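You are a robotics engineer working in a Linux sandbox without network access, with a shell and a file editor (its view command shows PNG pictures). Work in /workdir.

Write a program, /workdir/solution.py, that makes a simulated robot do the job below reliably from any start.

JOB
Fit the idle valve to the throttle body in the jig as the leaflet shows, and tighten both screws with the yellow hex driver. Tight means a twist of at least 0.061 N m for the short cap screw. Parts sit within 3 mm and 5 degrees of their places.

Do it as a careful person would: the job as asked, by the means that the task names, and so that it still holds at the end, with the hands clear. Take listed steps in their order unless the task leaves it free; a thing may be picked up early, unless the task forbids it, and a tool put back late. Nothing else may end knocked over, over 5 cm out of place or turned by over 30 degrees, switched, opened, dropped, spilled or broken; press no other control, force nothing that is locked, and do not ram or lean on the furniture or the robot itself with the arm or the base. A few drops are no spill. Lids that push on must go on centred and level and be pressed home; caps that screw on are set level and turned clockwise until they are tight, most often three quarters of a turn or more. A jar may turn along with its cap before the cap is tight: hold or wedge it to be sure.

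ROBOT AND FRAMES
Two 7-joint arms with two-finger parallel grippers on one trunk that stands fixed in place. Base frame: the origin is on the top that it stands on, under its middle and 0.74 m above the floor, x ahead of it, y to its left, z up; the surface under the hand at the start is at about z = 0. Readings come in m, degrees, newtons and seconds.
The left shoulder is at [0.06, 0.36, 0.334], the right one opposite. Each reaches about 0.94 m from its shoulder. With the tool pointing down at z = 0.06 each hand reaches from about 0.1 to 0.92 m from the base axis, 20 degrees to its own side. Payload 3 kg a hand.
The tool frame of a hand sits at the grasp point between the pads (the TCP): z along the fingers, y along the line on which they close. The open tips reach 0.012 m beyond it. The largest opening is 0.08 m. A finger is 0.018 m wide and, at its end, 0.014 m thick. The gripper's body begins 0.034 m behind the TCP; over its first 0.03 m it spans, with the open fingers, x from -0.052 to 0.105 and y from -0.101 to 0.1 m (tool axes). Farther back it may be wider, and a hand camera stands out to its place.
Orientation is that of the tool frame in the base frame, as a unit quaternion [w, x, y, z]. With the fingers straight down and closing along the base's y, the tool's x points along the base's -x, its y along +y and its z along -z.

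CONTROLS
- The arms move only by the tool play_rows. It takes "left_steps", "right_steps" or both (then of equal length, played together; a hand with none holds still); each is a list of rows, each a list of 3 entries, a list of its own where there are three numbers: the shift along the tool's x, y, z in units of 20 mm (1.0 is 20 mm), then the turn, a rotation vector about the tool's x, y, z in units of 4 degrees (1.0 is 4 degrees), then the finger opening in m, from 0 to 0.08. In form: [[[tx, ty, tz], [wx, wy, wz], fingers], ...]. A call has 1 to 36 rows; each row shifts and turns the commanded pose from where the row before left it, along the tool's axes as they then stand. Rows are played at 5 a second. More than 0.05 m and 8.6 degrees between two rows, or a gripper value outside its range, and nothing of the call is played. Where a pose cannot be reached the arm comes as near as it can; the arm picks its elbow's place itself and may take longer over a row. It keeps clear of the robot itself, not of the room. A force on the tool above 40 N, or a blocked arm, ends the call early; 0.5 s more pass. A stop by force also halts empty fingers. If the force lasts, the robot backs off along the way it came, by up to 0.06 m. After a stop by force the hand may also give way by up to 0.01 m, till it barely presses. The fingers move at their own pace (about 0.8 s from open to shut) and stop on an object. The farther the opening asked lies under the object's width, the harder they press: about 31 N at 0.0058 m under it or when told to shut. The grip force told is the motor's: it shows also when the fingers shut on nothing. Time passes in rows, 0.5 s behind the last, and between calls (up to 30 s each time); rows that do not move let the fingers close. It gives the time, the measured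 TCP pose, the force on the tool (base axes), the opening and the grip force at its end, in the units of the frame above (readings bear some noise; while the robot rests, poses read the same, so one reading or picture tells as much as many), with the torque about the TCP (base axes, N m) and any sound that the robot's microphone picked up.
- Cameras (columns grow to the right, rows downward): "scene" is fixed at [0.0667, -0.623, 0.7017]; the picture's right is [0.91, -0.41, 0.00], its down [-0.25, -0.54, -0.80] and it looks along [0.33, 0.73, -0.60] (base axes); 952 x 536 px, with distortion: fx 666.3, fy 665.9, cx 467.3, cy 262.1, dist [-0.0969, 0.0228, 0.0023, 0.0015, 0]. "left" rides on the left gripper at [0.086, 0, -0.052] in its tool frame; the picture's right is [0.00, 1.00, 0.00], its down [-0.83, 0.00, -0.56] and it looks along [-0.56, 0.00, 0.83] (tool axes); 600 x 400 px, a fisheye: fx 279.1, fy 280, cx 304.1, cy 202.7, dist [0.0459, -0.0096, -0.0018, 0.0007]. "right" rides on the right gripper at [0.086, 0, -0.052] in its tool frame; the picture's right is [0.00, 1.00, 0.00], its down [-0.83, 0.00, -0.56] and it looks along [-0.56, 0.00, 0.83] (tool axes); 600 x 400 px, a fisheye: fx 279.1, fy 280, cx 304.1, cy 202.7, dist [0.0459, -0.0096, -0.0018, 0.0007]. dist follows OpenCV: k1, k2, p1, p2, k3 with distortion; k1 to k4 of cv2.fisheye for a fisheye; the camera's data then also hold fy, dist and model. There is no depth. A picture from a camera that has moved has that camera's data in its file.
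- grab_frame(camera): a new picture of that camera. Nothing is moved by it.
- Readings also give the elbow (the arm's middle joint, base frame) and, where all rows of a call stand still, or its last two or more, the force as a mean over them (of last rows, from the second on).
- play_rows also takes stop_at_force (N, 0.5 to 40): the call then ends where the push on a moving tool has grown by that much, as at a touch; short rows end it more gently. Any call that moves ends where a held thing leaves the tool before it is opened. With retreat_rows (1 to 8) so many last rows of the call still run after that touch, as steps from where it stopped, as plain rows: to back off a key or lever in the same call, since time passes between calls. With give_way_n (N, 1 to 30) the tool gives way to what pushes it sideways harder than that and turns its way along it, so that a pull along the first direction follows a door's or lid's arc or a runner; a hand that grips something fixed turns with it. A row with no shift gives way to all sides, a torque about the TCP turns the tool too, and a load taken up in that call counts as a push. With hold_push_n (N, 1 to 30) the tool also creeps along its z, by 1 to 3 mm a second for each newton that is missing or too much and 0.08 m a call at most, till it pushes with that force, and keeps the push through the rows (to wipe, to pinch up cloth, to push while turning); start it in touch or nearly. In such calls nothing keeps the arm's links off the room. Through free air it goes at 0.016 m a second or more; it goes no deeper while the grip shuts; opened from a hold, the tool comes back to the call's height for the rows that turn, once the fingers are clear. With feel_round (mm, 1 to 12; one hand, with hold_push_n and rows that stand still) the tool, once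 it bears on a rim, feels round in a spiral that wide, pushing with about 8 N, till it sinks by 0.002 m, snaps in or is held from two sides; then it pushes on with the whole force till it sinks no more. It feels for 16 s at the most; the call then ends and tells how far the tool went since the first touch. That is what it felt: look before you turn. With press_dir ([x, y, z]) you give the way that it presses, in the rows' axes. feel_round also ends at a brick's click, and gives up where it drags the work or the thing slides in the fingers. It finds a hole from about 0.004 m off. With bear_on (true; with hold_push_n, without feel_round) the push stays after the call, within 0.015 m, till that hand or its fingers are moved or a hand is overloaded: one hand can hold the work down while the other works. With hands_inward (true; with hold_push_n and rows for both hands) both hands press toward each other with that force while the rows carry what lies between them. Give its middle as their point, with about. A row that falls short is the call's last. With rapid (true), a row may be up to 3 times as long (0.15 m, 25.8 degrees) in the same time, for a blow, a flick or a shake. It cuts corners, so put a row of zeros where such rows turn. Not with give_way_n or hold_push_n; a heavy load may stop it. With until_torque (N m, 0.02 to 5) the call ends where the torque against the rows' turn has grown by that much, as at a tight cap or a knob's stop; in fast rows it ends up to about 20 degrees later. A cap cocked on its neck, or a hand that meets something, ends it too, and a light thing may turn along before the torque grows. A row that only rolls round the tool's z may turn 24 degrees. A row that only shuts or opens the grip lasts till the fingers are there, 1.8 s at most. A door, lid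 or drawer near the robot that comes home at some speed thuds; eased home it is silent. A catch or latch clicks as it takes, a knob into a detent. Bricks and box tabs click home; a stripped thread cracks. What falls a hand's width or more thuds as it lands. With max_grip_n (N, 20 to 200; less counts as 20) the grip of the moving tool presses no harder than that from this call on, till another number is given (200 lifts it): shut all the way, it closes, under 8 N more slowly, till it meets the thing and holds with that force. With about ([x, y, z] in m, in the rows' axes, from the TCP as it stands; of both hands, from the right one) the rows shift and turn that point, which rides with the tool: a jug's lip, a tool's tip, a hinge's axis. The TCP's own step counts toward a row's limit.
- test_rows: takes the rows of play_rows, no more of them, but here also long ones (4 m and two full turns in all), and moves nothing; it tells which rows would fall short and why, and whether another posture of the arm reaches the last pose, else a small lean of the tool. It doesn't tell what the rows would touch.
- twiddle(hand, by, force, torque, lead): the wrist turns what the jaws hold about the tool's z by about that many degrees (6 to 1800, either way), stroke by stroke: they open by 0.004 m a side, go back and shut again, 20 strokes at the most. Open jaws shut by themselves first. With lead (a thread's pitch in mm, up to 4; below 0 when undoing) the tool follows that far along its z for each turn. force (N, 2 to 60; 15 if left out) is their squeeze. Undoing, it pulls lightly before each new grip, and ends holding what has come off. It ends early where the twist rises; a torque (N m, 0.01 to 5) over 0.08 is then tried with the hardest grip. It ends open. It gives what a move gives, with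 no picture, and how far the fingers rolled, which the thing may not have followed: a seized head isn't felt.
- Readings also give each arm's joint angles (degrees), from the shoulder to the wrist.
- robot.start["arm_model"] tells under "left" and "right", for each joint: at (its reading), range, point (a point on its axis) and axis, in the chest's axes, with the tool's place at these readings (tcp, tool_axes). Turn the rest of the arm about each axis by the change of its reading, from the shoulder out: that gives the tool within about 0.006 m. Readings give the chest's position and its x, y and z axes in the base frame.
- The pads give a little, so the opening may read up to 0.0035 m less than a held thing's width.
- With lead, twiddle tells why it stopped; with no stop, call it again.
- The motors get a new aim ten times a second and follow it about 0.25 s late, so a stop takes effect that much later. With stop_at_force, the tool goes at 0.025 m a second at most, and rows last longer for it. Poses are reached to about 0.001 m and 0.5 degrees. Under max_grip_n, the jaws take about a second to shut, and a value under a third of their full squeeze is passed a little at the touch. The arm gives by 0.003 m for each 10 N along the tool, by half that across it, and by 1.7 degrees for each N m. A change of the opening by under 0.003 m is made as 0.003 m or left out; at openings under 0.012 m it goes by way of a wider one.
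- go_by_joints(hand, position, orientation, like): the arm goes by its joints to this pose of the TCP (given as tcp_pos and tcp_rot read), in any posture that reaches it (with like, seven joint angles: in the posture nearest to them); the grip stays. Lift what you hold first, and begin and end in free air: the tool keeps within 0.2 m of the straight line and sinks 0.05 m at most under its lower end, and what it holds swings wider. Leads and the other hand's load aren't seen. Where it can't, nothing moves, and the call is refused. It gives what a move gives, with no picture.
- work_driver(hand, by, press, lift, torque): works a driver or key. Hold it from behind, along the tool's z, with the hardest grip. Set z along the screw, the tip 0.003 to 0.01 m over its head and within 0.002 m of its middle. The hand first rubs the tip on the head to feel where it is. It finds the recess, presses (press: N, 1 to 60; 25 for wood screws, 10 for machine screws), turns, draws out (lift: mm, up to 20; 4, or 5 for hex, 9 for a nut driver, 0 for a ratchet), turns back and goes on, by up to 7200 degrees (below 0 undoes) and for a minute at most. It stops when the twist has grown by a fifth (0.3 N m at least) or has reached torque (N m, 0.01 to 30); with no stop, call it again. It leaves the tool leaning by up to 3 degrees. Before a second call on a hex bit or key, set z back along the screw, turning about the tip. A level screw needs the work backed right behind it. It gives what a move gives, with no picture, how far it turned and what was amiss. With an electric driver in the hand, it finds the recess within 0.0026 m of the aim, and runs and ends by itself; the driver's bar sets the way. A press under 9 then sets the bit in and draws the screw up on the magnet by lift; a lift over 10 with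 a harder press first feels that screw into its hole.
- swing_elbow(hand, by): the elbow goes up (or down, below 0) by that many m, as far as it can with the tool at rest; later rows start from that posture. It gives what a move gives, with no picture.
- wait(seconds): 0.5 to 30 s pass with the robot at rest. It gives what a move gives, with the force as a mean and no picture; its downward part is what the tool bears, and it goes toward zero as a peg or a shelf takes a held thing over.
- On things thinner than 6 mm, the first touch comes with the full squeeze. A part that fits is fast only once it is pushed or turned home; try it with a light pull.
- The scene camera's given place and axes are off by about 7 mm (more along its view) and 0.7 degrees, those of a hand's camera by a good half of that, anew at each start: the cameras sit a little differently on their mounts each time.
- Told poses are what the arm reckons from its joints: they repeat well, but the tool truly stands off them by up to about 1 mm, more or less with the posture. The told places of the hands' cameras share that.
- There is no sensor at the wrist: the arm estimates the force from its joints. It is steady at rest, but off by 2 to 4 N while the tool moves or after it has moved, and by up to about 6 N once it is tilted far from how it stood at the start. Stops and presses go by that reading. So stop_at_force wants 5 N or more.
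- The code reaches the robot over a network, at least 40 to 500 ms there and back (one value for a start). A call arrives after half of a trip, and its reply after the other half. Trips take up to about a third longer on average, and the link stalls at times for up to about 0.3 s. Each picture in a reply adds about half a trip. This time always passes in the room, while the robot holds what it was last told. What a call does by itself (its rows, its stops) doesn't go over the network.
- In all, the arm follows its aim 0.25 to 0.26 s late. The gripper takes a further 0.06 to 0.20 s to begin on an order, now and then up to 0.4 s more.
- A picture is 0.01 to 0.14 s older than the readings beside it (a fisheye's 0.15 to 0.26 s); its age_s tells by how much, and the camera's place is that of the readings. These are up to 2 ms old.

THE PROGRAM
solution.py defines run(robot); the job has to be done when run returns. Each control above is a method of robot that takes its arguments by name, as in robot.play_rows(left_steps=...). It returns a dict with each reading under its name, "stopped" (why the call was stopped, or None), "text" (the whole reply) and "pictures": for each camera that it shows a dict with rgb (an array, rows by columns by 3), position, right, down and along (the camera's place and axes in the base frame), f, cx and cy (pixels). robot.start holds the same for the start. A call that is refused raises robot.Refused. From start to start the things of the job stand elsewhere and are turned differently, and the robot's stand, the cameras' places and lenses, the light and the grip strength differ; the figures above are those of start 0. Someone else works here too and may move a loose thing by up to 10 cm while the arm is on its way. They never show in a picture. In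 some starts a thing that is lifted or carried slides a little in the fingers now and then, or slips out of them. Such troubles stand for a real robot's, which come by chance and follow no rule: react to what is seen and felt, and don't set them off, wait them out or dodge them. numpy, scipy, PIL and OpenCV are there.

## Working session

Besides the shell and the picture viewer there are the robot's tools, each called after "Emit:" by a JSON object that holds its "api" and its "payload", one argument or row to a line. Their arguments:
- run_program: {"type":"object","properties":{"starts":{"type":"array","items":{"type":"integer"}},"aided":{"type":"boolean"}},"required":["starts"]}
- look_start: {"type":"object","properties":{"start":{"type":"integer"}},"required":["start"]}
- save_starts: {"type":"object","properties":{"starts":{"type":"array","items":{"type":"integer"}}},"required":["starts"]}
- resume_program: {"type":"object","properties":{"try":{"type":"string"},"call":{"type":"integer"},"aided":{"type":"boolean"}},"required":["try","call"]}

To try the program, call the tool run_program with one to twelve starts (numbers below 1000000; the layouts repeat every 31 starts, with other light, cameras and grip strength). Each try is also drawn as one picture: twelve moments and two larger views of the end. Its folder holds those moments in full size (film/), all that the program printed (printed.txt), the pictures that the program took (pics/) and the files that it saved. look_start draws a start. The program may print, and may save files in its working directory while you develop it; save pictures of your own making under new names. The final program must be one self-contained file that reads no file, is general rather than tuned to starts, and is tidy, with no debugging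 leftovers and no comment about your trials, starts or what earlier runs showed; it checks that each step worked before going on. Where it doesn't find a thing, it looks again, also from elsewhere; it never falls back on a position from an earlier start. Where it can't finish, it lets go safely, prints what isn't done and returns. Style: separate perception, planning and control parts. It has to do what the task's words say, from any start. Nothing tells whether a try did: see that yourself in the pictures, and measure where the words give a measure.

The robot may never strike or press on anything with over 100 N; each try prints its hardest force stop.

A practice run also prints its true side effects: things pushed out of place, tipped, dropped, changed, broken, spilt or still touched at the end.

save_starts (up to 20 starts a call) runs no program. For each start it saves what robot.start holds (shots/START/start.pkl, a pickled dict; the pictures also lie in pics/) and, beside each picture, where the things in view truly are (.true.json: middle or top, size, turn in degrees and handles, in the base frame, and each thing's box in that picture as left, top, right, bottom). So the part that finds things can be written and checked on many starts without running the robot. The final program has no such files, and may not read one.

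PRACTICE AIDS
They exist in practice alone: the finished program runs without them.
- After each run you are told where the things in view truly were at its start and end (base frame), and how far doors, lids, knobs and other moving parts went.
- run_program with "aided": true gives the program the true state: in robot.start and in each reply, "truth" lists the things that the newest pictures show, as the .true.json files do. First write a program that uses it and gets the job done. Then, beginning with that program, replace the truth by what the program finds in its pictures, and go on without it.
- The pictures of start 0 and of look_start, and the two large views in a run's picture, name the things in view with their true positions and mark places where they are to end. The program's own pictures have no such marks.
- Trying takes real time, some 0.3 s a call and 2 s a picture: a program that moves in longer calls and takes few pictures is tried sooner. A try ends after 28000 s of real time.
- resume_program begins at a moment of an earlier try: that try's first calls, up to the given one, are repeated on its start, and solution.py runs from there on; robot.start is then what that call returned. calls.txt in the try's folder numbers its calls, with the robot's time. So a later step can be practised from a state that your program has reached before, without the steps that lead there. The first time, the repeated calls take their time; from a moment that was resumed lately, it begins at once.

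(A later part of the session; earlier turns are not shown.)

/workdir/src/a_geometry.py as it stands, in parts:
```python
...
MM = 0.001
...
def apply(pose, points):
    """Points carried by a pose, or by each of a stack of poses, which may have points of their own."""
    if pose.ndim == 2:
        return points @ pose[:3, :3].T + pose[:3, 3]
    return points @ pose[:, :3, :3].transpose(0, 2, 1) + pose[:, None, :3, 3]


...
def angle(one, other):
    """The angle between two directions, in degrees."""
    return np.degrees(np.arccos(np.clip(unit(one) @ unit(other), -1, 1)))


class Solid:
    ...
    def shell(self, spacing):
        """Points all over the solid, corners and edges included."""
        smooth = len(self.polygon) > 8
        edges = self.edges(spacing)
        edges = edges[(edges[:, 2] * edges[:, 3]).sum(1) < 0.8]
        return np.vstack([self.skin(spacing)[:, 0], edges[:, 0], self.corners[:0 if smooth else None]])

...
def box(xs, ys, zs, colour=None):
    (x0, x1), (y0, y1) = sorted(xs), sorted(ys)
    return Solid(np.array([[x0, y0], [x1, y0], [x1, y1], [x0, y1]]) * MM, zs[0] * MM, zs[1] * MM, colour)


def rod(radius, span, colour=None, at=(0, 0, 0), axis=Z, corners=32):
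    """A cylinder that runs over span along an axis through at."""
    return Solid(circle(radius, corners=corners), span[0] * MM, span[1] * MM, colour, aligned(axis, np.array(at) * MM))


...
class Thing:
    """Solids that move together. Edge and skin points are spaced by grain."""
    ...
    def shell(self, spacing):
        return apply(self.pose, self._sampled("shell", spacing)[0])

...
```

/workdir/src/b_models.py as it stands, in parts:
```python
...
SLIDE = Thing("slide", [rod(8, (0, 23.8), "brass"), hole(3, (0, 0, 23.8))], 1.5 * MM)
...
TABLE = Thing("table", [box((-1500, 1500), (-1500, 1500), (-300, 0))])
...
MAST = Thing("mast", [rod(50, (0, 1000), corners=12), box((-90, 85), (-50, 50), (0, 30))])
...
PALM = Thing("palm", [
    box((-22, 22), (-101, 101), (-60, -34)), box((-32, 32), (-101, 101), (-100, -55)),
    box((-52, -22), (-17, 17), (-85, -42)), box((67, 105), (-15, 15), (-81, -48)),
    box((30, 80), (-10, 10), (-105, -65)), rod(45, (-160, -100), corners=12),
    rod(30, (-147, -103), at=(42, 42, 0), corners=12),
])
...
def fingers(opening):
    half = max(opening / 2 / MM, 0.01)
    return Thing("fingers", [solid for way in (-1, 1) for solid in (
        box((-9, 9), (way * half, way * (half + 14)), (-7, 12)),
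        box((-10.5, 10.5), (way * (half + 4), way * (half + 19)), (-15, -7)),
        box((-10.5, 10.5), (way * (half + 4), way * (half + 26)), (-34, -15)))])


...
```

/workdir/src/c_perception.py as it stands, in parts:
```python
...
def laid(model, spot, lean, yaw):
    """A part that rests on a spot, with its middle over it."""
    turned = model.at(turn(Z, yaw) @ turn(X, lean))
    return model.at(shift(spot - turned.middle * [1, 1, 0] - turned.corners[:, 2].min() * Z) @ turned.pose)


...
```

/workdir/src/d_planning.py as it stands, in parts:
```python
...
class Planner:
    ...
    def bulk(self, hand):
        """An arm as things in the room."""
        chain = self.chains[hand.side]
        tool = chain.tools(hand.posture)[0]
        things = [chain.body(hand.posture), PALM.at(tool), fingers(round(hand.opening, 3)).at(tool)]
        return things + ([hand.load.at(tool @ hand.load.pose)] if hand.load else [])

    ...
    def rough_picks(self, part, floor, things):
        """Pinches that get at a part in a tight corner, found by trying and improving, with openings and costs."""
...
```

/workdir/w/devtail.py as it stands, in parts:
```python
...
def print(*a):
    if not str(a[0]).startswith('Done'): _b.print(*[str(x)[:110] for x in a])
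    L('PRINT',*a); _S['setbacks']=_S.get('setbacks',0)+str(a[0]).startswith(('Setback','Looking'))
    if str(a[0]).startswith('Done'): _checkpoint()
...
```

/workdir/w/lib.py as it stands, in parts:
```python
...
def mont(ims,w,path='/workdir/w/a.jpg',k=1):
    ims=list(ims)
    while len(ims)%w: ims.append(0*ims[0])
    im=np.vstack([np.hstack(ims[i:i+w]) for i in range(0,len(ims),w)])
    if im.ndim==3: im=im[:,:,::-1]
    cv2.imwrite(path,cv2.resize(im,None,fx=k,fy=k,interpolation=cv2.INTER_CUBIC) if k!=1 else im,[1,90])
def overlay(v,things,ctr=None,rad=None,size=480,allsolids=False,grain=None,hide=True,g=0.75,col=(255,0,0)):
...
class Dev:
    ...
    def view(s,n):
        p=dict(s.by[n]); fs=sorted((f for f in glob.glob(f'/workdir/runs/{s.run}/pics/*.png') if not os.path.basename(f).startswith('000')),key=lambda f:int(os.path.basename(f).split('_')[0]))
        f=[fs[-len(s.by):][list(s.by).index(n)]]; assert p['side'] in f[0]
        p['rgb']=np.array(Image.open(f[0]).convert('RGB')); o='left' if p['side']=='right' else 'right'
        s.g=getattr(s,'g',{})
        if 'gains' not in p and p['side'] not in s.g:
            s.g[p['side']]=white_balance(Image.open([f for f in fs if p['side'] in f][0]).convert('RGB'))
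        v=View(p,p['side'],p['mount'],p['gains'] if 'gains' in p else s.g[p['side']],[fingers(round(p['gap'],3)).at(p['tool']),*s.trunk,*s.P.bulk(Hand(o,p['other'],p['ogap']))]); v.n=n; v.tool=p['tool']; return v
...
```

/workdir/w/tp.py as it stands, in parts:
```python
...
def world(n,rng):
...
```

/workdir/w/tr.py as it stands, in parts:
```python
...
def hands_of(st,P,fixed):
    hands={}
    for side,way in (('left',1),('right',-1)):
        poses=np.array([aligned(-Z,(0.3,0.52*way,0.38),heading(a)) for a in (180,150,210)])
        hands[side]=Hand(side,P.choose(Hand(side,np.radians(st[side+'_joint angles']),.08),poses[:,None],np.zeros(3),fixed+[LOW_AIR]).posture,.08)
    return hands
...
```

View /workdir/start0/pics/000_scene.png

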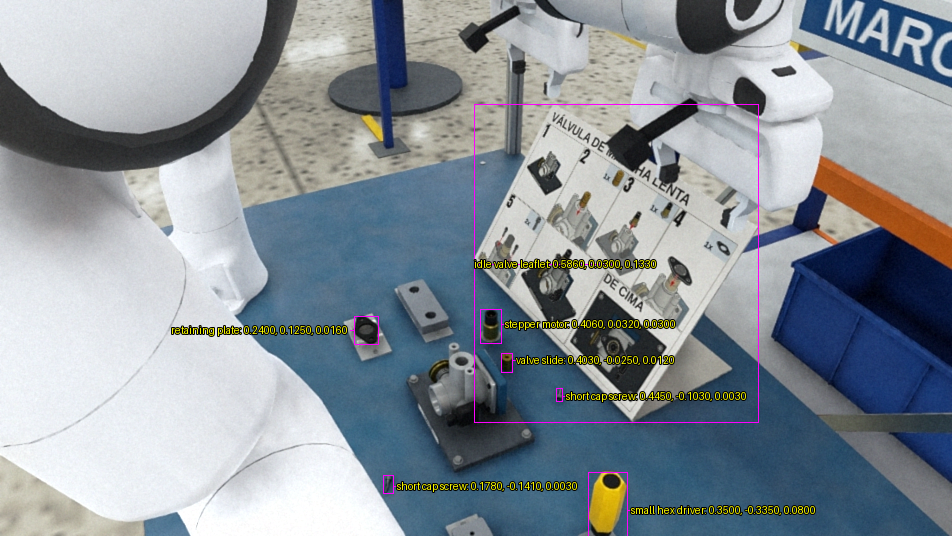

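```bash
cd /workdir && cat w/lib.py w/tp.py w/tr.py w/lg.sh; ls runs | tail -30; grep -E "proof|felt|entered" runs/033_start32/log.txt | cut -c1-140
```

```text
import pickle,glob,os,sys,time,json
_parts=[f for f in ('a_geometry','b_models','c_perception','d_planning','e_control','f_job') if os.path.exists(f'/workdir/src/{f}.py')]
for _f in _parts: exec(compile(open(f'/workdir/src/{_f}.py').read(),f'/workdir/src/{_f}.py','exec'))
np.set_printoptions(precision=3,suppress=True,linewidth=200)
def data(run): return pickle.load(open(glob.glob(f'/workdir/runs/{run}/data.pkl')[0],'rb'))
def bright(im,g=0.8): return np.clip(255*(im/215.)**g,0,255).astype(np.uint8)
def mont(ims,w,path='/workdir/w/a.jpg',k=1):
    ims=list(ims)
    while len(ims)%w: ims.append(0*ims[0])
    im=np.vstack([np.hstack(ims[i:i+w]) for i in range(0,len(ims),w)])
    if im.ndim==3: im=im[:,:,::-1]
    cv2.imwrite(path,cv2.resize(im,None,fx=k,fy=k,interpolation=cv2.INTER_CUBIC) if k!=1 else im,[1,90])
def overlay(v,things,ctr=None,rad=None,size=480,allsolids=False,grain=None,hide=True,g=0.75,col=(255,0,0)):
    img=v.image
    if ctr is None:
        k=1.5; u=np.array([300,200.]); r=np.array([300,200.]); sz=(900,600)
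    else:
        u=v.project(ctr); r=np.ones(2)*rad/np.linalg.norm(v.eye-ctr)*279; k=size/2/r[0]; sz=(size,size)
    M=np.array([[-1/k,0,u[0]+r[0]],[0,-1/k,u[1]+r[1]]]); im=cv2.warpAffine(img,M,sz,flags=cv2.INTER_CUBIC|cv2.WARP_INVERSE_MAP)
    im=np.ascontiguousarray(bright(im.clip(0),g))
    for t in things:
        t2=Thing('x',[copy.copy(s) for s in t.solids],grain or t.grain).at(t.pose)
        if allsolids:
            for s in t2.solids: s.colour='any'
        P,_=t2.outline(v.eye); P=apply(t.pose,P)
        for o in things:
            if o is not t and hide: P=P[~o.hides(P,v.eye)]
        for q in ((u+r-v.project(P))*k):
            if np.abs(q).max()<5000: cv2.circle(im,(int(round(q[0])),int(round(q[1]))),1,col,-1)
    return im
def tru(d,name): return [t for t in d['truth'] if name in t['name']]
def true_leaflet(d):
    t=tru(d,'leaflet')[0]; return LEAFLET.at(shift(np.array(t['centre'])*[1,1,0])@turn(Z,t['yaw']+90)@shift([-0.0965,0,0]))
def runs(pat='02[4-9]'): return sorted(os.path.basename(os.path.dirname(f)) for f in glob.glob(f'/workdir/runs/{pat}*/data.pkl'))
def mkviews(d,mounts=None):
    P=Planner(d['start']); out=[]; g={}
    for p in d['pics']:
        o='left' if p['side']=='right' else 'right'
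        scr=[fingers(round(p['gap'],3)).at(p['tool']),MAST]+[c.pedestal for c in P.chains.values()]+P.bulk(Hand(o,p['other'],0.08))
        g.setdefault(p['side'],white_balance(p['rgb'])); v=View(p,p['side'],mounts[p['side']] if mounts else np.eye(4),g[p['side']],scr); v.tag=p['tag']; out.append(v)
    return out
def p6(T): return np.r_[T[:3,3]*1000,np.degrees(Rotation.from_matrix(T[:3,:3]).as_rotvec())].round(2)
def calibrated(r):
    d=data(r); c=pickle.load(open(f'/workdir/runs/{r}/cal.pkl','rb')); return d,mkviews(d,c['M']),[JIG.at(c['bench']),HOLDERS.at(c['bench']),LEAFLET.at(c['leaf'])]
from PIL import Image
LOW_AIR=UNSEEN
MODELS={t.name:t for t in (SLIDE,MOTOR,PLATE,SCREW,DRIVER,JIG,HOLDERS,LEAFLET)}
class Dev:
    def __init__(s,run):
        s.run=run; s.d=pickle.load(open(f'/workdir/runs/{run}/dev.pkl','rb')); s.P=Planner(s.d['start']); s.by={v['n']:v for v in s.d['views']}; s.dumps=s.d['dumps']
        s.trunk=[MAST]+[c.pedestal for c in s.P.chains.values()]
    def view(s,n):
        p=dict(s.by[n]); fs=sorted((f for f in glob.glob(f'/workdir/runs/{s.run}/pics/*.png') if not os.path.basename(f).startswith('000')),key=lambda f:int(os.path.basename(f).split('_')[0]))
        f=[fs[-len(s.by):][list(s.by).index(n)]]; assert p['side'] in f[0]
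        p['rgb']=np.array(Image.open(f[0]).convert('RGB')); o='left' if p['side']=='right' else 'right'
        s.g=getattr(s,'g',{})
        if 'gains' not in p and p['side'] not in s.g:
            s.g[p['side']]=white_balance(Image.open([f for f in fs if p['side'] in f][0]).convert('RGB'))
        v=View(p,p['side'],p['mount'],p['gains'] if 'gains' in p else s.g[p['side']],[fingers(round(p['gap'],3)).at(p['tool']),*s.trunk,*s.P.bulk(Hand(o,p['other'],p['ogap']))]); v.n=n; v.tool=p['tool']; return v
    def dec(s,x):
        if isinstance(x,tuple) and x and x[0]=='view': return s.view(x[1])
        if isinstance(x,tuple) and x and x[0]=='thing': return MODELS[x[1]].at(x[2])
        if isinstance(x,list): return [s.dec(y) for y in x]
        return x
    def get(s,tag,name=None):
        for d in s.dumps:
            if d['tag']==tag and (name is None or name in [v[1] for k,v in d.items() if k in('held','part','guess')]): yield {k:s.dec(v) for k,v in d.items()}
    def scene(s,done):
        c=[c for c in s.d['checkpoints'] if c['done']==done][0]
        return {k:[MODELS[n].at(np.array(p)) for n,p in v] for k,v in c['scene'].items()}
from lib import *
def layout(n):
    st=pickle.load(open(f'/workdir/shots/{n}/start.pkl','rb')); T={}
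    for f in glob.glob(f'/workdir/shots/{n}/pics/*.true.json'):
        j=json.load(open(f)); j=j if isinstance(j,list) else j.get('things',j)
        for t in j: T[(t['name'],tuple(t['centre']))]=t
    return st,list(T.values())
def world(n,rng):
    st,T=layout(n); d=dict(truth=T); dr=tru(d,'driver'); pl=tru(d,'plate')
    B=shift([dr[0]['centre'][0]-.04,dr[0]['centre'][1]+.26,0]) if dr else shift([pl[0]['centre'][0]+.07,pl[0]['centre'][1]-.2,0])
    F=[JIG.at(B),HOLDERS.at(B)]; parts=[]
    for m in (SLIDE,MOTOR,PLATE,SCREW):
        for t in tru(d,m.name):
            c=np.array(t['centre']); fl=floor_under(c[None],F)[0] if m is not PLATE else .014
            lean=min(RESTS[m.name],key=lambda l:abs(l-t['tilt']))
            parts.append(laid(m,np.r_[c[:2],fl],lean,t['yaw'] if lean==0 else rng.uniform(0,360)))
    return st,B,F,true_leaflet(d),parts,DRIVER.at(B@shift([.04,-.26,.004])@turn(Z,90))
if __name__=='__main__':
  for n in map(int,sys.argv[1:]):
    rng=np.random.default_rng(n); st,B,F,leaf,parts,drv=world(n,rng); P=Planner(st); fixed=[TABLE,MAST]+[c.pedestal for c in P.chains.values()]
    hands={}
    for side,way in (('left',1),('right',-1)):
        poses=np.array([aligned(-Z,(0.3,0.52*way,0.38),heading(a)) for a in (180,150,210)])
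        hands[side]=Hand(side,P.choose(Hand(side,np.radians(st[side+'_joint angles']),.08),poses[:,None],np.zeros(3),fixed+[LOW_AIR]).posture,.08)
    posts=[Seat(B@shift([0,y*.0241,.0975]),.1094,.1094) for y in (-1,1)]
    seats={'slide':[Seat(raised(B,.07),.1015,.1015)],'motor':[Seat(raised(B,.0871),.1015)],'plate':[Seat(raised(B,.1054)@turn(Z,90),.147,spins=range(0,360,180))],'screw':posts}
    fitted=[]; line=f'{n} bore {B[:2,3]}'
    while parts:
        p=parts.pop(0); t0=time.time(); res=[]
        for side in SIDES:
            oth=P.bulk(hands['left' if side=='right' else 'right'])
            r=P.transfer(hands[side],p,NECKS[p.name],floor_under(p.middle[None],F)[0],seats[p.name],fixed+F+[leaf,drv]+parts+fitted+oth)
            if r: res.append(r)
        if not res: line+=f'\n   {p.name} NONE {(p.middle-B[:3,3])*1000} ax {p.pose[:3,2]}'; seat=seats[p.name][0]
        else:
            r=min(res,key=lambda r:r.cost); seat=r.seat
            line+=f'\n   {p.name} {r.pick.side}{len(res)} c{r.cost:.1f} w{r.neck.width} o{r.opening*1000:.0f} lean{np.degrees(np.arctan2(-r.grip[0,2],-r.grip[2,2])):.0f} org{(r.grip[:3,3]*1000).round(1)} pickc{r.pick.cost:.1f} tilt{angle(r.pick.poses[1][:3,2],-Z):.0f} placec{r.place.cost:.1f} rel{seat.release(r.grip)[2,3]*1000:.1f} {time.time()-t0:.0f}s'
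        if p.name!='slide': fitted.append(p.at(seat.pose))
        seats[p.name]=[s for s in seats[p.name] if apart(s.pose,seat.pose)>.01]
    print(line,flush=True)
from tp import *
def hands_of(st,P,fixed):
    hands={}
    for side,way in (('left',1),('right',-1)):
        poses=np.array([aligned(-Z,(0.3,0.52*way,0.38),heading(a)) for a in (180,150,210)])
        hands[side]=Hand(side,P.choose(Hand(side,np.radians(st[side+'_joint angles']),.08),poses[:,None],np.zeros(3),fixed+[LOW_AIR]).posture,.08)
    return hands
if __name__=='__main__':
 for n in map(int,sys.argv[1:]):
    st,B,F,leaf,parts,drv=world(n,np.random.default_rng(0)); P=Planner(st); fixed=[TABLE,MAST]+[c.pedestal for c in P.chains.values()]; hands=hands_of(st,P,fixed)
    posts=[Seat(B@shift([0,y*.0241,.0975]),.1094,.1094) for y in (-1,1)]
    things=fixed+F+[leaf,drv,MOTOR.at(raised(B,.0871)),PLATE.at(raised(B,.1054)@turn(Z,90))]
    for p in parts:
        if p.name!='screw': continue
        fl=floor_under(p.middle[None],F)[0]; line=f'{n} {((p.middle-B[:3,3])*1000).round()[:2]} '; t0=time.time()
        def best(part,necks,seats):
            res=[P.transfer(hands[s],part,necks,fl,seats,things+P.bulk(hands['left' if s=='right' else 'right'])) for s in SIDES]
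            return min([r.cost for r in res if r],default=None)
        for yaw in range(0,360,45):
            q=laid(SCREW,np.r_[p.middle[:2],fl],84,yaw)
            if min(f.distance(q.shell(.002),.01).min() for f in F)<-.0005: line+=' ---'; continue
            c=best(q,NECKS['screw'],posts[:1]),best(q,NECKS['screw'],posts[1:])
            line+=' '+'/'.join('%.0f'%x if x else 'X' for x in c)
            if None in c and not best(q,NECKS['screw'],spare_seats(SCREW,things[1:])): line+='!'
        d,nk=bundle(p,fl); c=best(d,[nk],spare_seats(d,things[1:]))
        print(line,' bundle',c and round(c,1),'%.0fs'%(time.time()-t0),flush=True)
#!/bin/bash
grep -v "examine\|  move\|  feel\|  grip\|travel\|hole \|  roll\|entered\|footprint\|agreement\|  raised" /workdir/runs/$1/log.txt | cut -c1-${2:-190}
023_start47
024_start24
024_start5
025_start0
025_start1
025_start11
025_start19
025_start2
025_start21
025_start25
025_start26
025_start28
025_start3
025_start30
025_start8
026_start47
027_start1
027_start47
028_start47
029_start47
030_start32
030_start36
030_start39
030_start48
031_start48
032_start48
033_start32
033_start36
033_start39
033_start48
[c374 t740 r804] felt head 119.1
[c375 t743 r807] entered yaw 0 nudge [0. 0. 0.] top 119.1 depth 2.3 3s
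[c379 t754 r821] entered yaw 0 nudge [0. 0. 0.] top 118.4 depth 2.9 2s
[c383 t765 r834] entered yaw 0 nudge [0. 0. 0.] top 117.9 depth 2.8 2s
[c387 t776 r846] entered yaw 0 nudge [0. 0. 0.] top 117.2 depth 2.6 2s
[c391 t786 r857] entered yaw 0 nudge [0. 0. 0.] top 116.9 depth 2.7 2s
[c395 t797 r870] entered yaw 0 nudge [0. 0. 0.] top 116.4 depth 3.0 2s
[c399 t807 r883] entered yaw 0 nudge [0. 0. 0.] top 115.8 depth 2.7 2s
[c403 t817 r896] entered yaw 0 nudge [0. 0. 0.] top 115.3 depth 2.9 2s
[c407 t828 r908] entered yaw 0 nudge [0. 0. 0.] top 115.0 depth 3.2 2s
[c411 t838 r922] entered yaw 0 nudge [0. 0. 0.] top 114.2 depth 3.0 3s
[c415 t842 r929] proof True idle 0.15 head 114.2
[c432 t871 r971] felt head 118.8
[c435 t879 r980] entered yaw 10 nudge [0. 0. 0.] top 118.8 depth 2.0 9s
[c439 t890 r991] entered yaw 10 nudge [0. 0. 0.] top 118.3 depth 2.9 2s
[c443 t900 r1002] entered yaw 10 nudge [0. 0. 0.] top 117.7 depth 2.8 2s
[c447 t911 r1014] entered yaw 10 nudge [0. 0. 0.] top 117.2 depth 2.9 2s
[c451 t921 r1026] entered yaw 10 nudge [0. 0. 0.] top 116.6 depth 2.8 2s
[c455 t932 r1039] entered yaw 10 nudge [0. 0. 0.] top 116.1 depth 2.7 2s
[c459 t942 r1052] entered yaw 10 nudge [0. 0. 0.] top 115.7 depth 3.0 2s
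[c463 t953 r1065] entered yaw 10 nudge [0. 0. 0.] top 114.8 depth 2.6 2s
[c467 t964 r1078] entered yaw 10 nudge [0. 0. 0.] top 114.4 depth 2.8 2s
[c471 t974 r1092] entered yaw 10 nudge [0. 0. 0.] top 113.9 depth 3.0 3s
[c475 t979 r1101] proof True idle 0.09 head 114.0
```

```bash
cd /workdir/w && cat > t27.py <<'E'
from lib import *
d=Dev('033_start48')
# views that look closest at the mast foot
c=[]
for n,p in d.by.items():
    ax=np.array(p['along']); e=np.array(p['position']); t=np.array([0.03,0,0.03])
    a=angle(ax,t-e); c.append((np.linalg.norm(t-e)*(1+(a/45)**2),n,a,e.round(2)))
c.sort(key=lambda x:x[0]); print([(n,round(a),e.tolist()) for _,n,a,e in c[:10]])
ims=[overlay(d.view(n),[MAST],np.array([0.02,0,0.04]),0.13,size=520,allsolids=True) for _,n,_,_ in c[:6]]
mont(ims,3)
E
python3 t27.py
```

```text
[(273, 42, [0.1, -0.01, 0.13]), (239, 42, [0.1, -0.01, 0.13]), (196, 33, [0.15, -0.13, 0.16]), (202, 37, [0.09, -0.1, 0.19]), (271, 50, [0.12, -0.13, 0.13]), (237, 50, [0.12, -0.13, 0.13]), (198, 54, [0.14, -0.04, 0.16]), (177, 11, [0.43, -0.12, 0.18]), (180, 11, [0.43, -0.12, 0.18]), (30, 28, [0.38, -0.02, 0.23])]
```

View /workdir/w/a.jpg

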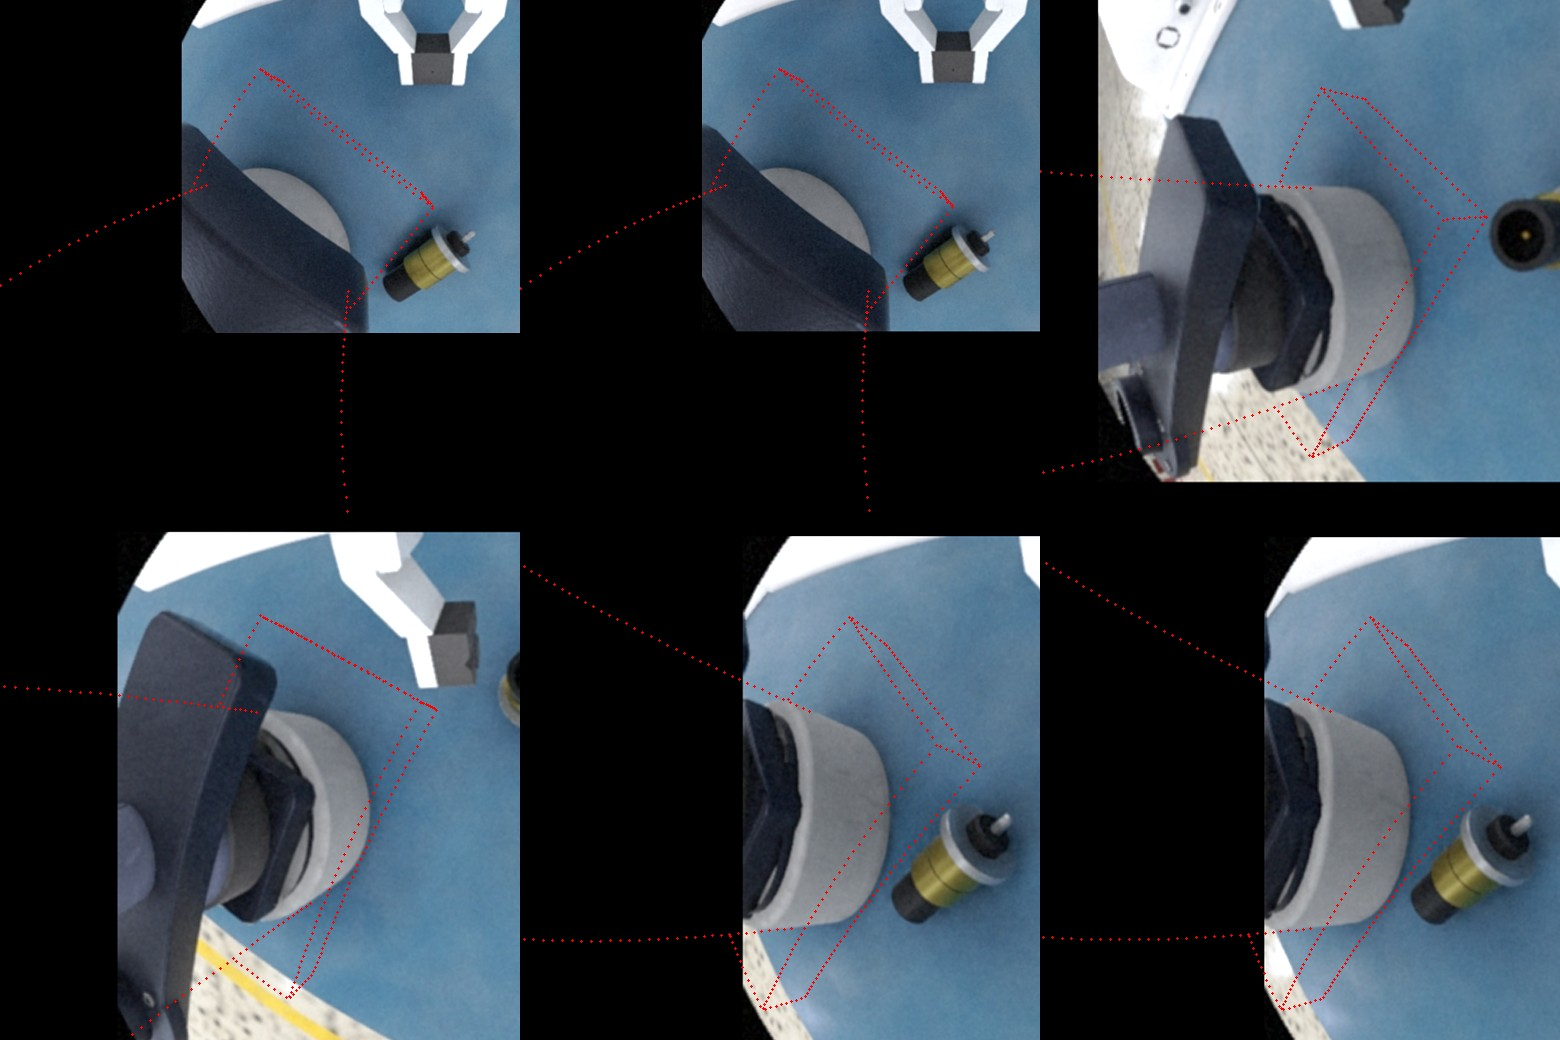

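```bash
cd /workdir/w && cat > t27.py <<'E'
from lib import *
d=Dev('033_start48')
M2=Thing('m',[rod(50,(0,38)),rod(30,(38,85)),box((-75,75),(-45,45),(85,100)),rod(17,(100,1000))],4*MM)
exec(open('mast.py').read()) if os.path.exists('mast.py') else None
ims=[overlay(d.view(n),[M2],np.array([0.02,0,0.08]),0.13,size=520,allsolids=True) for n in (196,202,198,177,30,271)]
mont(ims,3)
E
python3 t27.py
```

```text
(no output)
```

View /workdir/w/a.jpg

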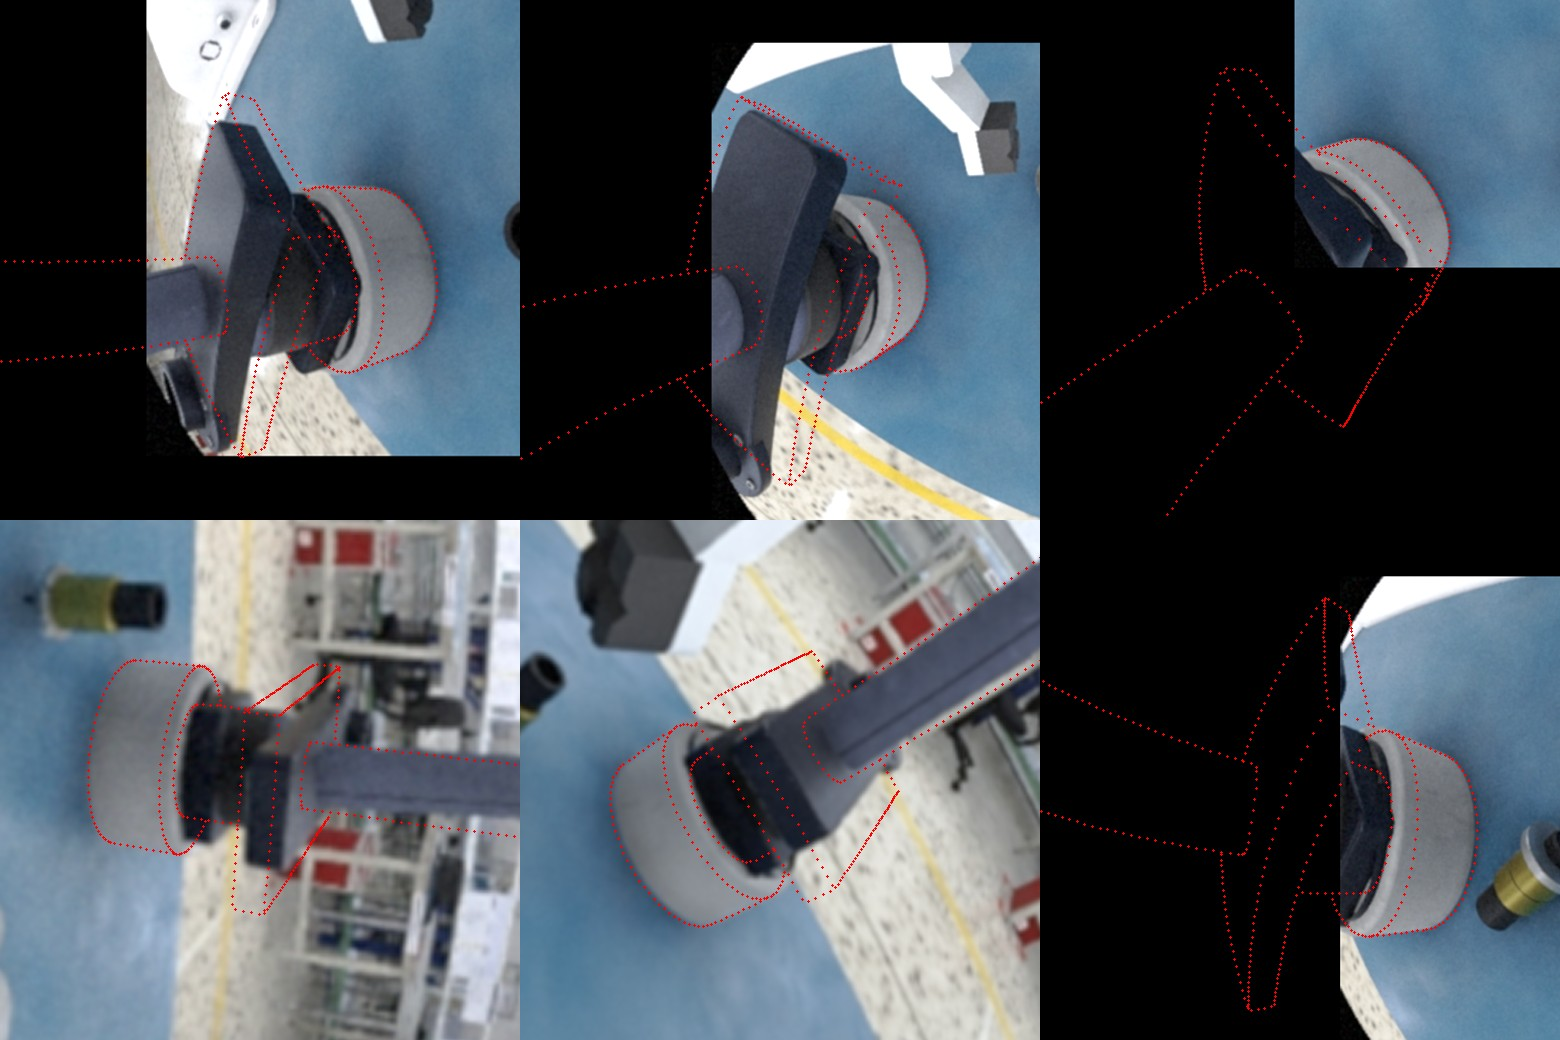

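```bash
cd /workdir/w && cat > mast.py <<'E'
M2=Thing('m',[rod(50,(0,48)),rod(42,(48,62)),rod(31,(62,89)),box((-100,70),(-27,27),(89,107)),box((-15,15),(-15,15),(107,1000)),box((-100,-30),(-27,27),(107,125))],4*MM)
E
python3 t27.py
```

```text
(no output)
```

View /workdir/w/a.jpg

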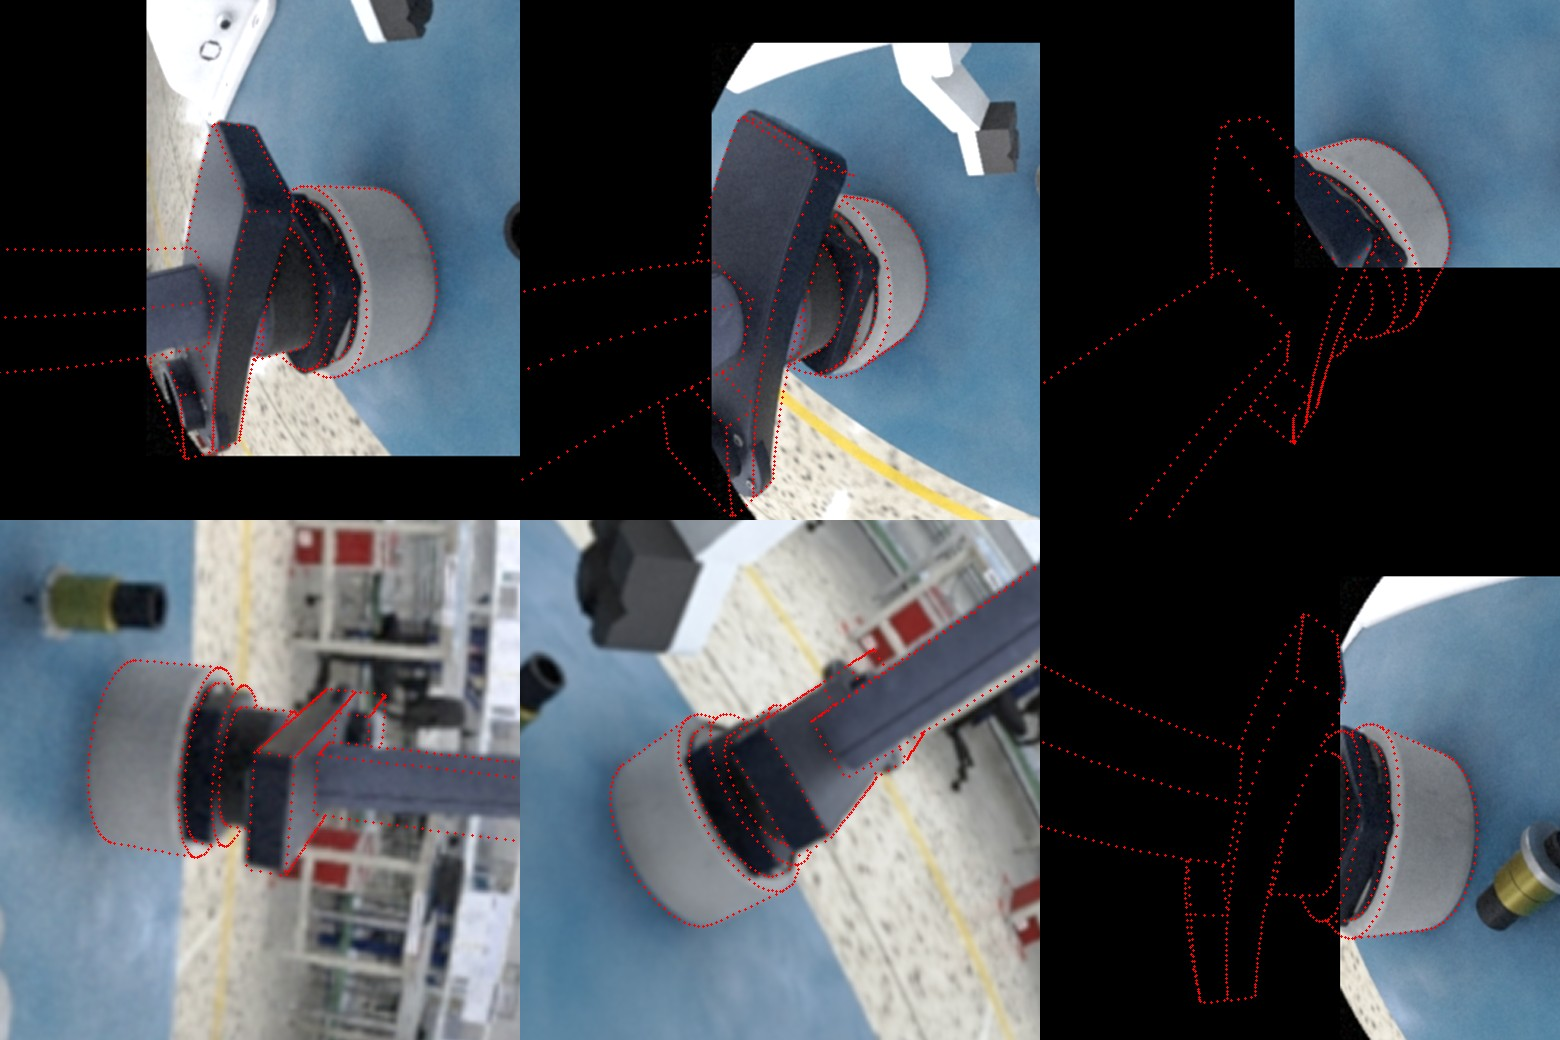

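```bash
cd /workdir && for r in runs/02[6-9]* runs/03[03]*; do echo "== $r"; grep -h -B3 "left the tool" $r/log.txt 2>/dev/null | grep -v examine | cut -c1-170 | grep -v "^--" | tail -16; done | head -90
```

```text
== runs/026_start47
== runs/027_start1
== runs/027_start47
== runs/028_start47
== runs/029_start47
== runs/030_start32
== runs/030_start36
[c52 t123 r158]   feel left 0.0  tcp [16.27 62.05 38.45] ax[ -7.6 -26.4 -50.3] x-105 err[-0.33  0.24  0.02] F[ 1.2 -0.3  1. ] gap 27.8
[c53 t124 r159]   grip 0.0 -> 15.4 22.7
[c54 t126 r161]   move held [16.51 62.73 32.92] ax[ 0.4  0.9 57.3] x75 err[-0.31 -0.22  0.31] F[ 0.  -0.6 -1.7] gap 15.4
[c55 t127 r162] STOP play_rows stopped in row 5 (right hand): the held thing left the tool; the commanded pose is now the measured one
[c91 t221 r275]   feel left -0.5  tcp [15.67 62.35 49.85] ax[ -7.2 -26.6 -50.3] x-104 err[-0.03  0.17 -0.49] F[ 1.2 -0.3  1.9] gap 28.1
[c92 t223 r277]   feel left -0.1  tcp [15.37 62.45 38.25] ax[ -7.2 -26.6 -50.3] x-104 err[-0.34  0.22 -0.09] F[ 1.5 -0.9  2.5] gap 28.1
[c93 t224 r278]   grip 0.0 -> 14.5 22.7
[c94 t226 r280] STOP play_rows stopped in row 5 (right hand): the held thing left the tool; the commanded pose is now the measured one
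== runs/030_start39
[c58 t144 r161]   feel left -0.4  tcp [ 75.81 127.79  24.03] ax[  0.   -0.7 -57.3] x106 err[ 0.47 -0.57 -0.37] F[0.7 0.7 0.9] gap 27.8
[c59 t145 r162]   grip 0.0 -> 14.1 43.0
[c60 t147 r165]   move held [ 75.52 127.88  19.84] ax[-0.   0.7 57.3] x-74 err[ 0.22 -0.17 -0.67] F[ 0.2 -0.1 -1.7] gap 14.1
[c61 t150 r168] STOP play_rows stopped in row 8 (left hand): the held thing left the tool; the commanded pose is now the measured one
[c343 t768 r707]   move held [ -42.65 -156.31   21.97] ax[ 22.  -52.1   9. ] x23 err[-0.17  0.53 -0.29] F[-0.1  0.  -1.4] gap 19.5
[c344 t771 r709]   move held [ -42.95 -157.01  112.47] ax[ 22.  -52.1   9. ] x23 err[-0.49 -0.13  0.2 ] F[-0.2  0.6 -1.7] gap 19.5
[c344 t771 r709] seat [-116.39   41.34    2.95] ax[34.3 45.   9.1] x142 cost 6.6 0s
[c346 t775 r713] STOP go_by_joints stopped (left hand): the held thing left the tool; the commanded pose is now the measured one
== runs/030_start48
[c64 t159 r174]   feel left 0.3  tcp [-77.28 271.05  24.92] ax[ -0.4   0.2 -57.3] x-46 err[0.05 0.38 0.27] F[ 0.5  0.5 -1. ] gap 28.5
[c65 t160 r175]   grip 0.0 -> 15.2 32.0
[c66 t162 r177]   move held [-77.15 270.43  20.73] ax[ 0.4 -0.2 57.3] x134 err[ 0.34 -0.25 -0.04] F[ 0.7  1.4 -1.8] gap 15.2
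[c67 t164 r178] STOP play_rows stopped in row 5 (right hand): the held thing left the tool; the commanded pose is now the measured one
== runs/033_start32
== runs/033_start36
[c52 t132 r196]   feel left 0.0  tcp [16.78 61.45 38.72] ax[ -7.4 -26.9 -50.1] x-105 err[ 0.07 -0.05  0.07] F[0.6 0.  1.4] gap 27.8
[c53 t133 r196]   grip 0.0 -> 15.4 23.4
[c54 t135 r198]   move held [16.65 62.59 33.18] ax[ 0.4  1.  57.3] x75 err[-0.33 -0.03  0.36] F[ 0.8 -0.1 -0.7] gap 15.4
[c55 t136 r200] STOP play_rows stopped in row 6 (right hand): the held thing left the tool; the commanded pose is now the measured one
== runs/033_start39
== runs/033_start48
[c71 t175 r217] inspect slide None 13s
[c71 t175 r217] PRINT Looking for the slide again.
[c73 t181 r221]    travel left [307. 281. 332.] cost 1.7 [-17. -45.  26. 152.  18.  91.  -4.] off 1 4.3s
[c75 t184 r224] STOP go_by_joints stopped (left hand): the held thing left the tool; the commanded pose is now the measured one
[c123 t320 r364]   move held [157.18 210.12 117.97] ax[ 40.9 -40.    3.6] x46 err[-0.18  0.49 -0.53] F[ 0.5 -0.3  1.3] gap 14.8
[c123 t320 r364] seat [171.91 452.67   8.78] ax[ 41.  -39.9   3.6] x46 cost 1.9 0s
[c124 t323 r367]    travel left [490. 420.  96.] cost 1.9 [ -8.   9.   0. 152.  12.  15. -32.] off 1 3.4s
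[c125 t327 r372] STOP play_rows stopped in row 15 (left hand): the held thing left the tool; the commanded pose is now the measured one
[c205 t526 r569]   feel left -0.1  tcp [-195.35  -63.4    59.6 ] ax[-33.  -19.4 -42.6] x-150 err[ 0.56  0.38 -0.11] F[ 1.3  0.9 -0.2] gap 31.2
[c206 t528 r570]   grip 0.0 -> 17.9 31.7
[c207 t530 r572]   move held [-197.28  -64.52   20.95] ax[ 0.2 -0.1 57.3] x30 err[0.59 0.16 0.43] F[ 0.7  1.7 -0.1] gap 17.9
[c208 t533 r575] STOP play_rows stopped in row 7 (right hand): the held thing left the tool; the commanded pose is now the measured one
```

```bash
cd /workdir/w && cat > t28.py <<'E'
from tr import *
print([len(fingers(0).shell(k*MM)) for k in (4,12)],[len(PALM.shell(k*MM)) for k in (9,22)])
st,B,F,leaf,parts,drv=world(5,np.random.default_rng(0)); P=Planner(st); fixed=[TABLE,MAST]+[c.pedestal for c in P.chains.values()]; hands=hands_of(st,P,fixed)
things=fixed+F+[leaf,drv]+P.bulk(hands['left'])+parts[1:]
p=laid(SLIDE,apply(B,np.array([.019,.05,.012])),90,30)
import cProfile,pstats
pr=cProfile.Profile(); pr.enable(); r=P.rough_picks(p,.012,things); pr.disable(); pstats.Stats(pr).sort_stats('tottime').print_stats(6); print(np.sort(r[2])[:10])
E
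python3 t28.py 2>&1 | cut -c1-150 | grep -v "^$"; nproc; python3 -c "import numpy,scipy,cv2;print(numpy.__version__,scipy.__version__,cv2.__version__)"
```

```text
[1166, 360] [2386, 618]
         115331 function calls (115323 primitive calls) in 18.147 seconds
   Ordered by: internal time
   List reduced from 146 to 6 due to restriction <6>
   ncalls  tottime  percall  cumtime  percall filename:lineno(function)
    13190    7.448    0.001    7.448    0.001 /workdir/src/a_geometry.py:270(within)
    13654    4.192    0.000    4.192    0.000 {method 'reduce' of 'numpy.ufunc' objects}
     2992    3.182    0.001    3.182    0.001 /workdir/src/a_geometry.py:73(apply)
    10490    1.750    0.000    5.289    0.001 /workdir/src/a_geometry.py:161(distance)
     2700    0.858    0.000   16.824    0.006 /workdir/src/a_geometry.py:265(distance)
       36    0.289    0.008   18.105    0.503 /workdir/src/d_planning.py:272(hand_room)
[1.36  1.374 1.431 1.507 2.084 2.268 2.453 2.604 2.766 2.954]
2
2.3.5 1.16.1 4.12.0
```

```bash
cd /workdir && w/lg.sh 033_start48 170 | sed -n 1,60p
```

```text
[c43 t88 r150] stock [('plate', [240.0, 176.0, 15.0]), ('motor', [112.0, -90.0, 30.0]), ('slide', [233.0, 247.0, 12.0]), ('screw', [358.0, -163.0, 3.0]), ('screw', [386.0
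[c43 t88 r150] bench [310.08 -24.58  -0.1   -0.     0.     0.07] mounts [array([-1.  ,  0.43, -2.94, -0.02,  0.33, -0.14]), array([ 1.03, -2.07, -3.09, -0.16, -0.4 , -0.0
[c43 t88 r150] PRINT Done: finding the jig.
[c53 t136 r178] inspect slide [-77.44 270.87   0.87] ax[ 0.5 -0.1 57.3] x-2 28s
[c53 t136 r183] plan slide ('left', 'cost 3.8', 'open 28', 'grip', array([-16.46,   0.  ,  20.34]), 'lean -42', 'tilt 42', 'pickcost 2.0') 5s
[c57 t151 r191] last look [ 0.72  0.38 -0.  ] like 0.87
[c61 t158 r195] STOP play_rows stopped in row 1 (left hand): the force on the tool passed its limit at 40 N (the readings are from after the stop); the commanded pose is 
[c62 t161 r198] PRINT Setback with the slide: stopped in row 1 (left hand): the force on the tool passed its limit at 40 N (the readings are from after the stop); the com
[c71 t175 r217] inspect slide None 13s
[c71 t175 r217] PRINT Looking for the slide again.
[c75 t184 r224] STOP go_by_joints stopped (left hand): the held thing left the tool; the commanded pose is now the measured one
[c75 t184 r224] PRINT Setback with the slide: it slipped out of the fingers
[c76 t186 r226] PRINT Looking for the slide again.
[c100 t230 r296] stock [('plate', [240.0, 175.0, 15.0]), ('motor', [112.0, -90.0, 30.0]), ('slide', [477.0, 178.0, 7.0]), ('screw', [358.0, -163.0, 4.0]), ('screw', [387.
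[c113 t289 r331] inspect slide [157.06 210.63   8.43] ax[ 41.  -39.9   3.6] x46 35s
[c113 t289 r331] plan slide None 0s
[c113 t289 r343] PRINT Moving the slide to the open table first.
[c113 t289 r343] plan slide ('left', 'cost 1.2', 'open 33', 'grip', array([10.52,  6.13,  4.82]), 'lean 92', 'tilt 5', 'pickcost 1.2') 11s
[c117 t308 r354] last look [ 0.77  0.45 -0.  ] like 0.62
[c123 t320 r364] seat [171.91 452.67   8.78] ax[ 41.  -39.9   3.6] x46 cost 1.9 0s
[c125 t327 r372] STOP play_rows stopped in row 15 (left hand): the held thing left the tool; the commanded pose is now the measured one
[c126 t329 r373] PRINT Setback with the slide: it slipped out of the fingers
[c128 t333 r375] PRINT Looking for the slide again.
[c150 t373 r440] stock [('plate', [240.0, 175.0, 15.0]), ('motor', [112.0, -91.0, 30.0]), ('slide', [504.0, 424.0, 8.0]), ('screw', [358.0, -163.0, 4.0]), ('screw', [386.
[c159 t420 r466] inspect slide [182.25 447.3    7.74] ax[57.3  1.8  1.1] x-88 26s
[c159 t420 r467] plan slide ('left', 'cost 4.9', 'open 28', 'grip', array([19.68,  0.  , 15.07]), 'lean 70', 'tilt 19', 'pickcost 1.2') 1s
[c163 t431 r474] last look [ 1.09  0.76 -0.  ] like 0.74
[c169 t443 r483] seat [-0. -0. 70.] ax[-0.  -0.  57.3] x-135 cost 3.4 0s
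[c180 t463 r511] held slide like 0.48 views 2 at [ -0.54  -0.01 114.04] ax[ 0.7  0.5 57.3] x-135 change [ 0.22 -0.76  0.89 -0.06 -0.76  0.08] 1.3s
[c193 t491 r534] PRINT Done: fitting the slide.
[c198 t500 r544] inspect motor [-197.65  -65.03    0.51] ax[ 0.   0.1 57.3] x-0 9s
[c198 t500 r556] plan motor ('right', 'cost 3.2', 'open 31', 'grip', array([-38.06,   0.  ,  45.33]), 'lean -42', 'tilt 42', 'pickcost 2.0') 12s
[c202 t520 r566] last look [-0.15  0.19  0.  ] like 0.75
[c208 t533 r575] STOP play_rows stopped in row 7 (right hand): the held thing left the tool; the commanded pose is now the measured one
[c208 t533 r575] PRINT Setback with the motor: it slipped out of the fingers
[c210 t537 r577] PRINT Looking for the motor again.
[c234 t579 r648] stock [('plate', [240.0, 175.0, 15.0]), ('motor', [57.0, -78.0, 14.0]), ('screw', [358.0, -163.0, 4.0]), ('screw', [387.0, -56.0, 4.0])] 32s
[c239 t613 r667] inspect motor [-223.74  -58.67   18.7 ] ax[-55.5  11.3  -8.5] x-101 19s
[c239 t613 r668] plan motor None 1s
[c239 t613 r677] PRINT Setback with the motor: no hand gets at it
[c243 t633 r687] PRINT Looking for the motor again.
[c268 t678 r747] stock [('plate', [240.0, 175.0, 15.0]), ('motor', [57.0, -78.0, 14.0]), ('screw', [358.0, -163.0, 3.0]), ('screw', [386.0, -56.0, 4.0])] 24s
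[c273 t709 r765] inspect motor [-223.87  -58.91   18.6 ] ax[-55.5  11.6  -8.4] x-102 18s
[c273 t709 r766] plan motor None 1s
[c273 t709 r774] PRINT Setback with the motor: no hand gets at it
[c274 t722 r780] END NoneType: None
```

```bash
cd /workdir && grep -n "^\[c5[4-9]\|^\[c6[0-3]" runs/033_start48/log.txt | cut -c1-330; grep -n "^ *\(5[7-9]\|6[0-2]\)\b" runs/033_start48/calls.txt | cut -c1-400; ls runs/033_start48 | head -30
```

```text
59:[c54 t144 r187]   grip 28.0 -> 28.5 0.1
60:[c55 t146 r188]    travel left [234. 245. 137.] cost 2.0 [ 27.  -8.   7. 162.   2.  68.  -1.] off 2 1.2s
61:[c56 t151 r190]   feel left 0.0  tcp [-75.97 269.86  62.  ] ax[-32.8  20.5 -42.3] x148 err[ 0.05 -0.18  0.03] F[-1.8 -0.7  1.6] gap 28.5
62:[c57 t151 r191] last look [ 0.72  0.38 -0.  ] like 0.87
63:[c59 t155 r193]   feel left 0.0  tcp [-75.47 270.76  39.  ] ax[-32.8  20.5 -42.3] x148 err[0.07 0.39 0.02] F[ 0.3 -2.  -0.8] gap 28.5
64:[c60 t157 r194]   feel left -0.3  tcp [-75.57 270.06  26.7 ] ax[-32.8  20.5 -42.3] x148 err[-0.03 -0.26 -0.32] F[-0.7 -2.8 -0.1] gap 28.5
65:[c61 t158 r195] STOP play_rows stopped in row 1 (left hand): the force on the tool passed its limit at 40 N (the readings are from after the stop); the commanded pose is now the measured one
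66:[c61 t158 r195]   raised stopped in row 1 (left hand): the force on the tool passed its limit at 40 N (the readings are from after the stop); the commanded pose is now the measured one
67:[c62 t161 r198] PRINT Setback with the slide: stopped in row 1 (left hand): the force on the tool passed its limit at 40 N (the readings are from after the stop); the commanded pose is now the measured one
57:57 150.9 s grab_frame
58:58 152.6 s play_rows
59:59 154.7 s play_rows
60:60 157.0 s play_rows
61:61 158.2 s play_rows
62:62 161.0 s play_rows
calls.txt
d0053_insp_slide.jpg
d0071_insp_slide.jpg
d0113_insp_slide.jpg
d0159_insp_slide.jpg
d0180_held_slide.jpg
d0193_bore.jpg
d0198_insp_motor.jpg
d0239_insp_motor.jpg
d0273_insp_motor.jpg
dev.pkl
film
film.png
log.txt
pics
printed.txt
solution.py
```

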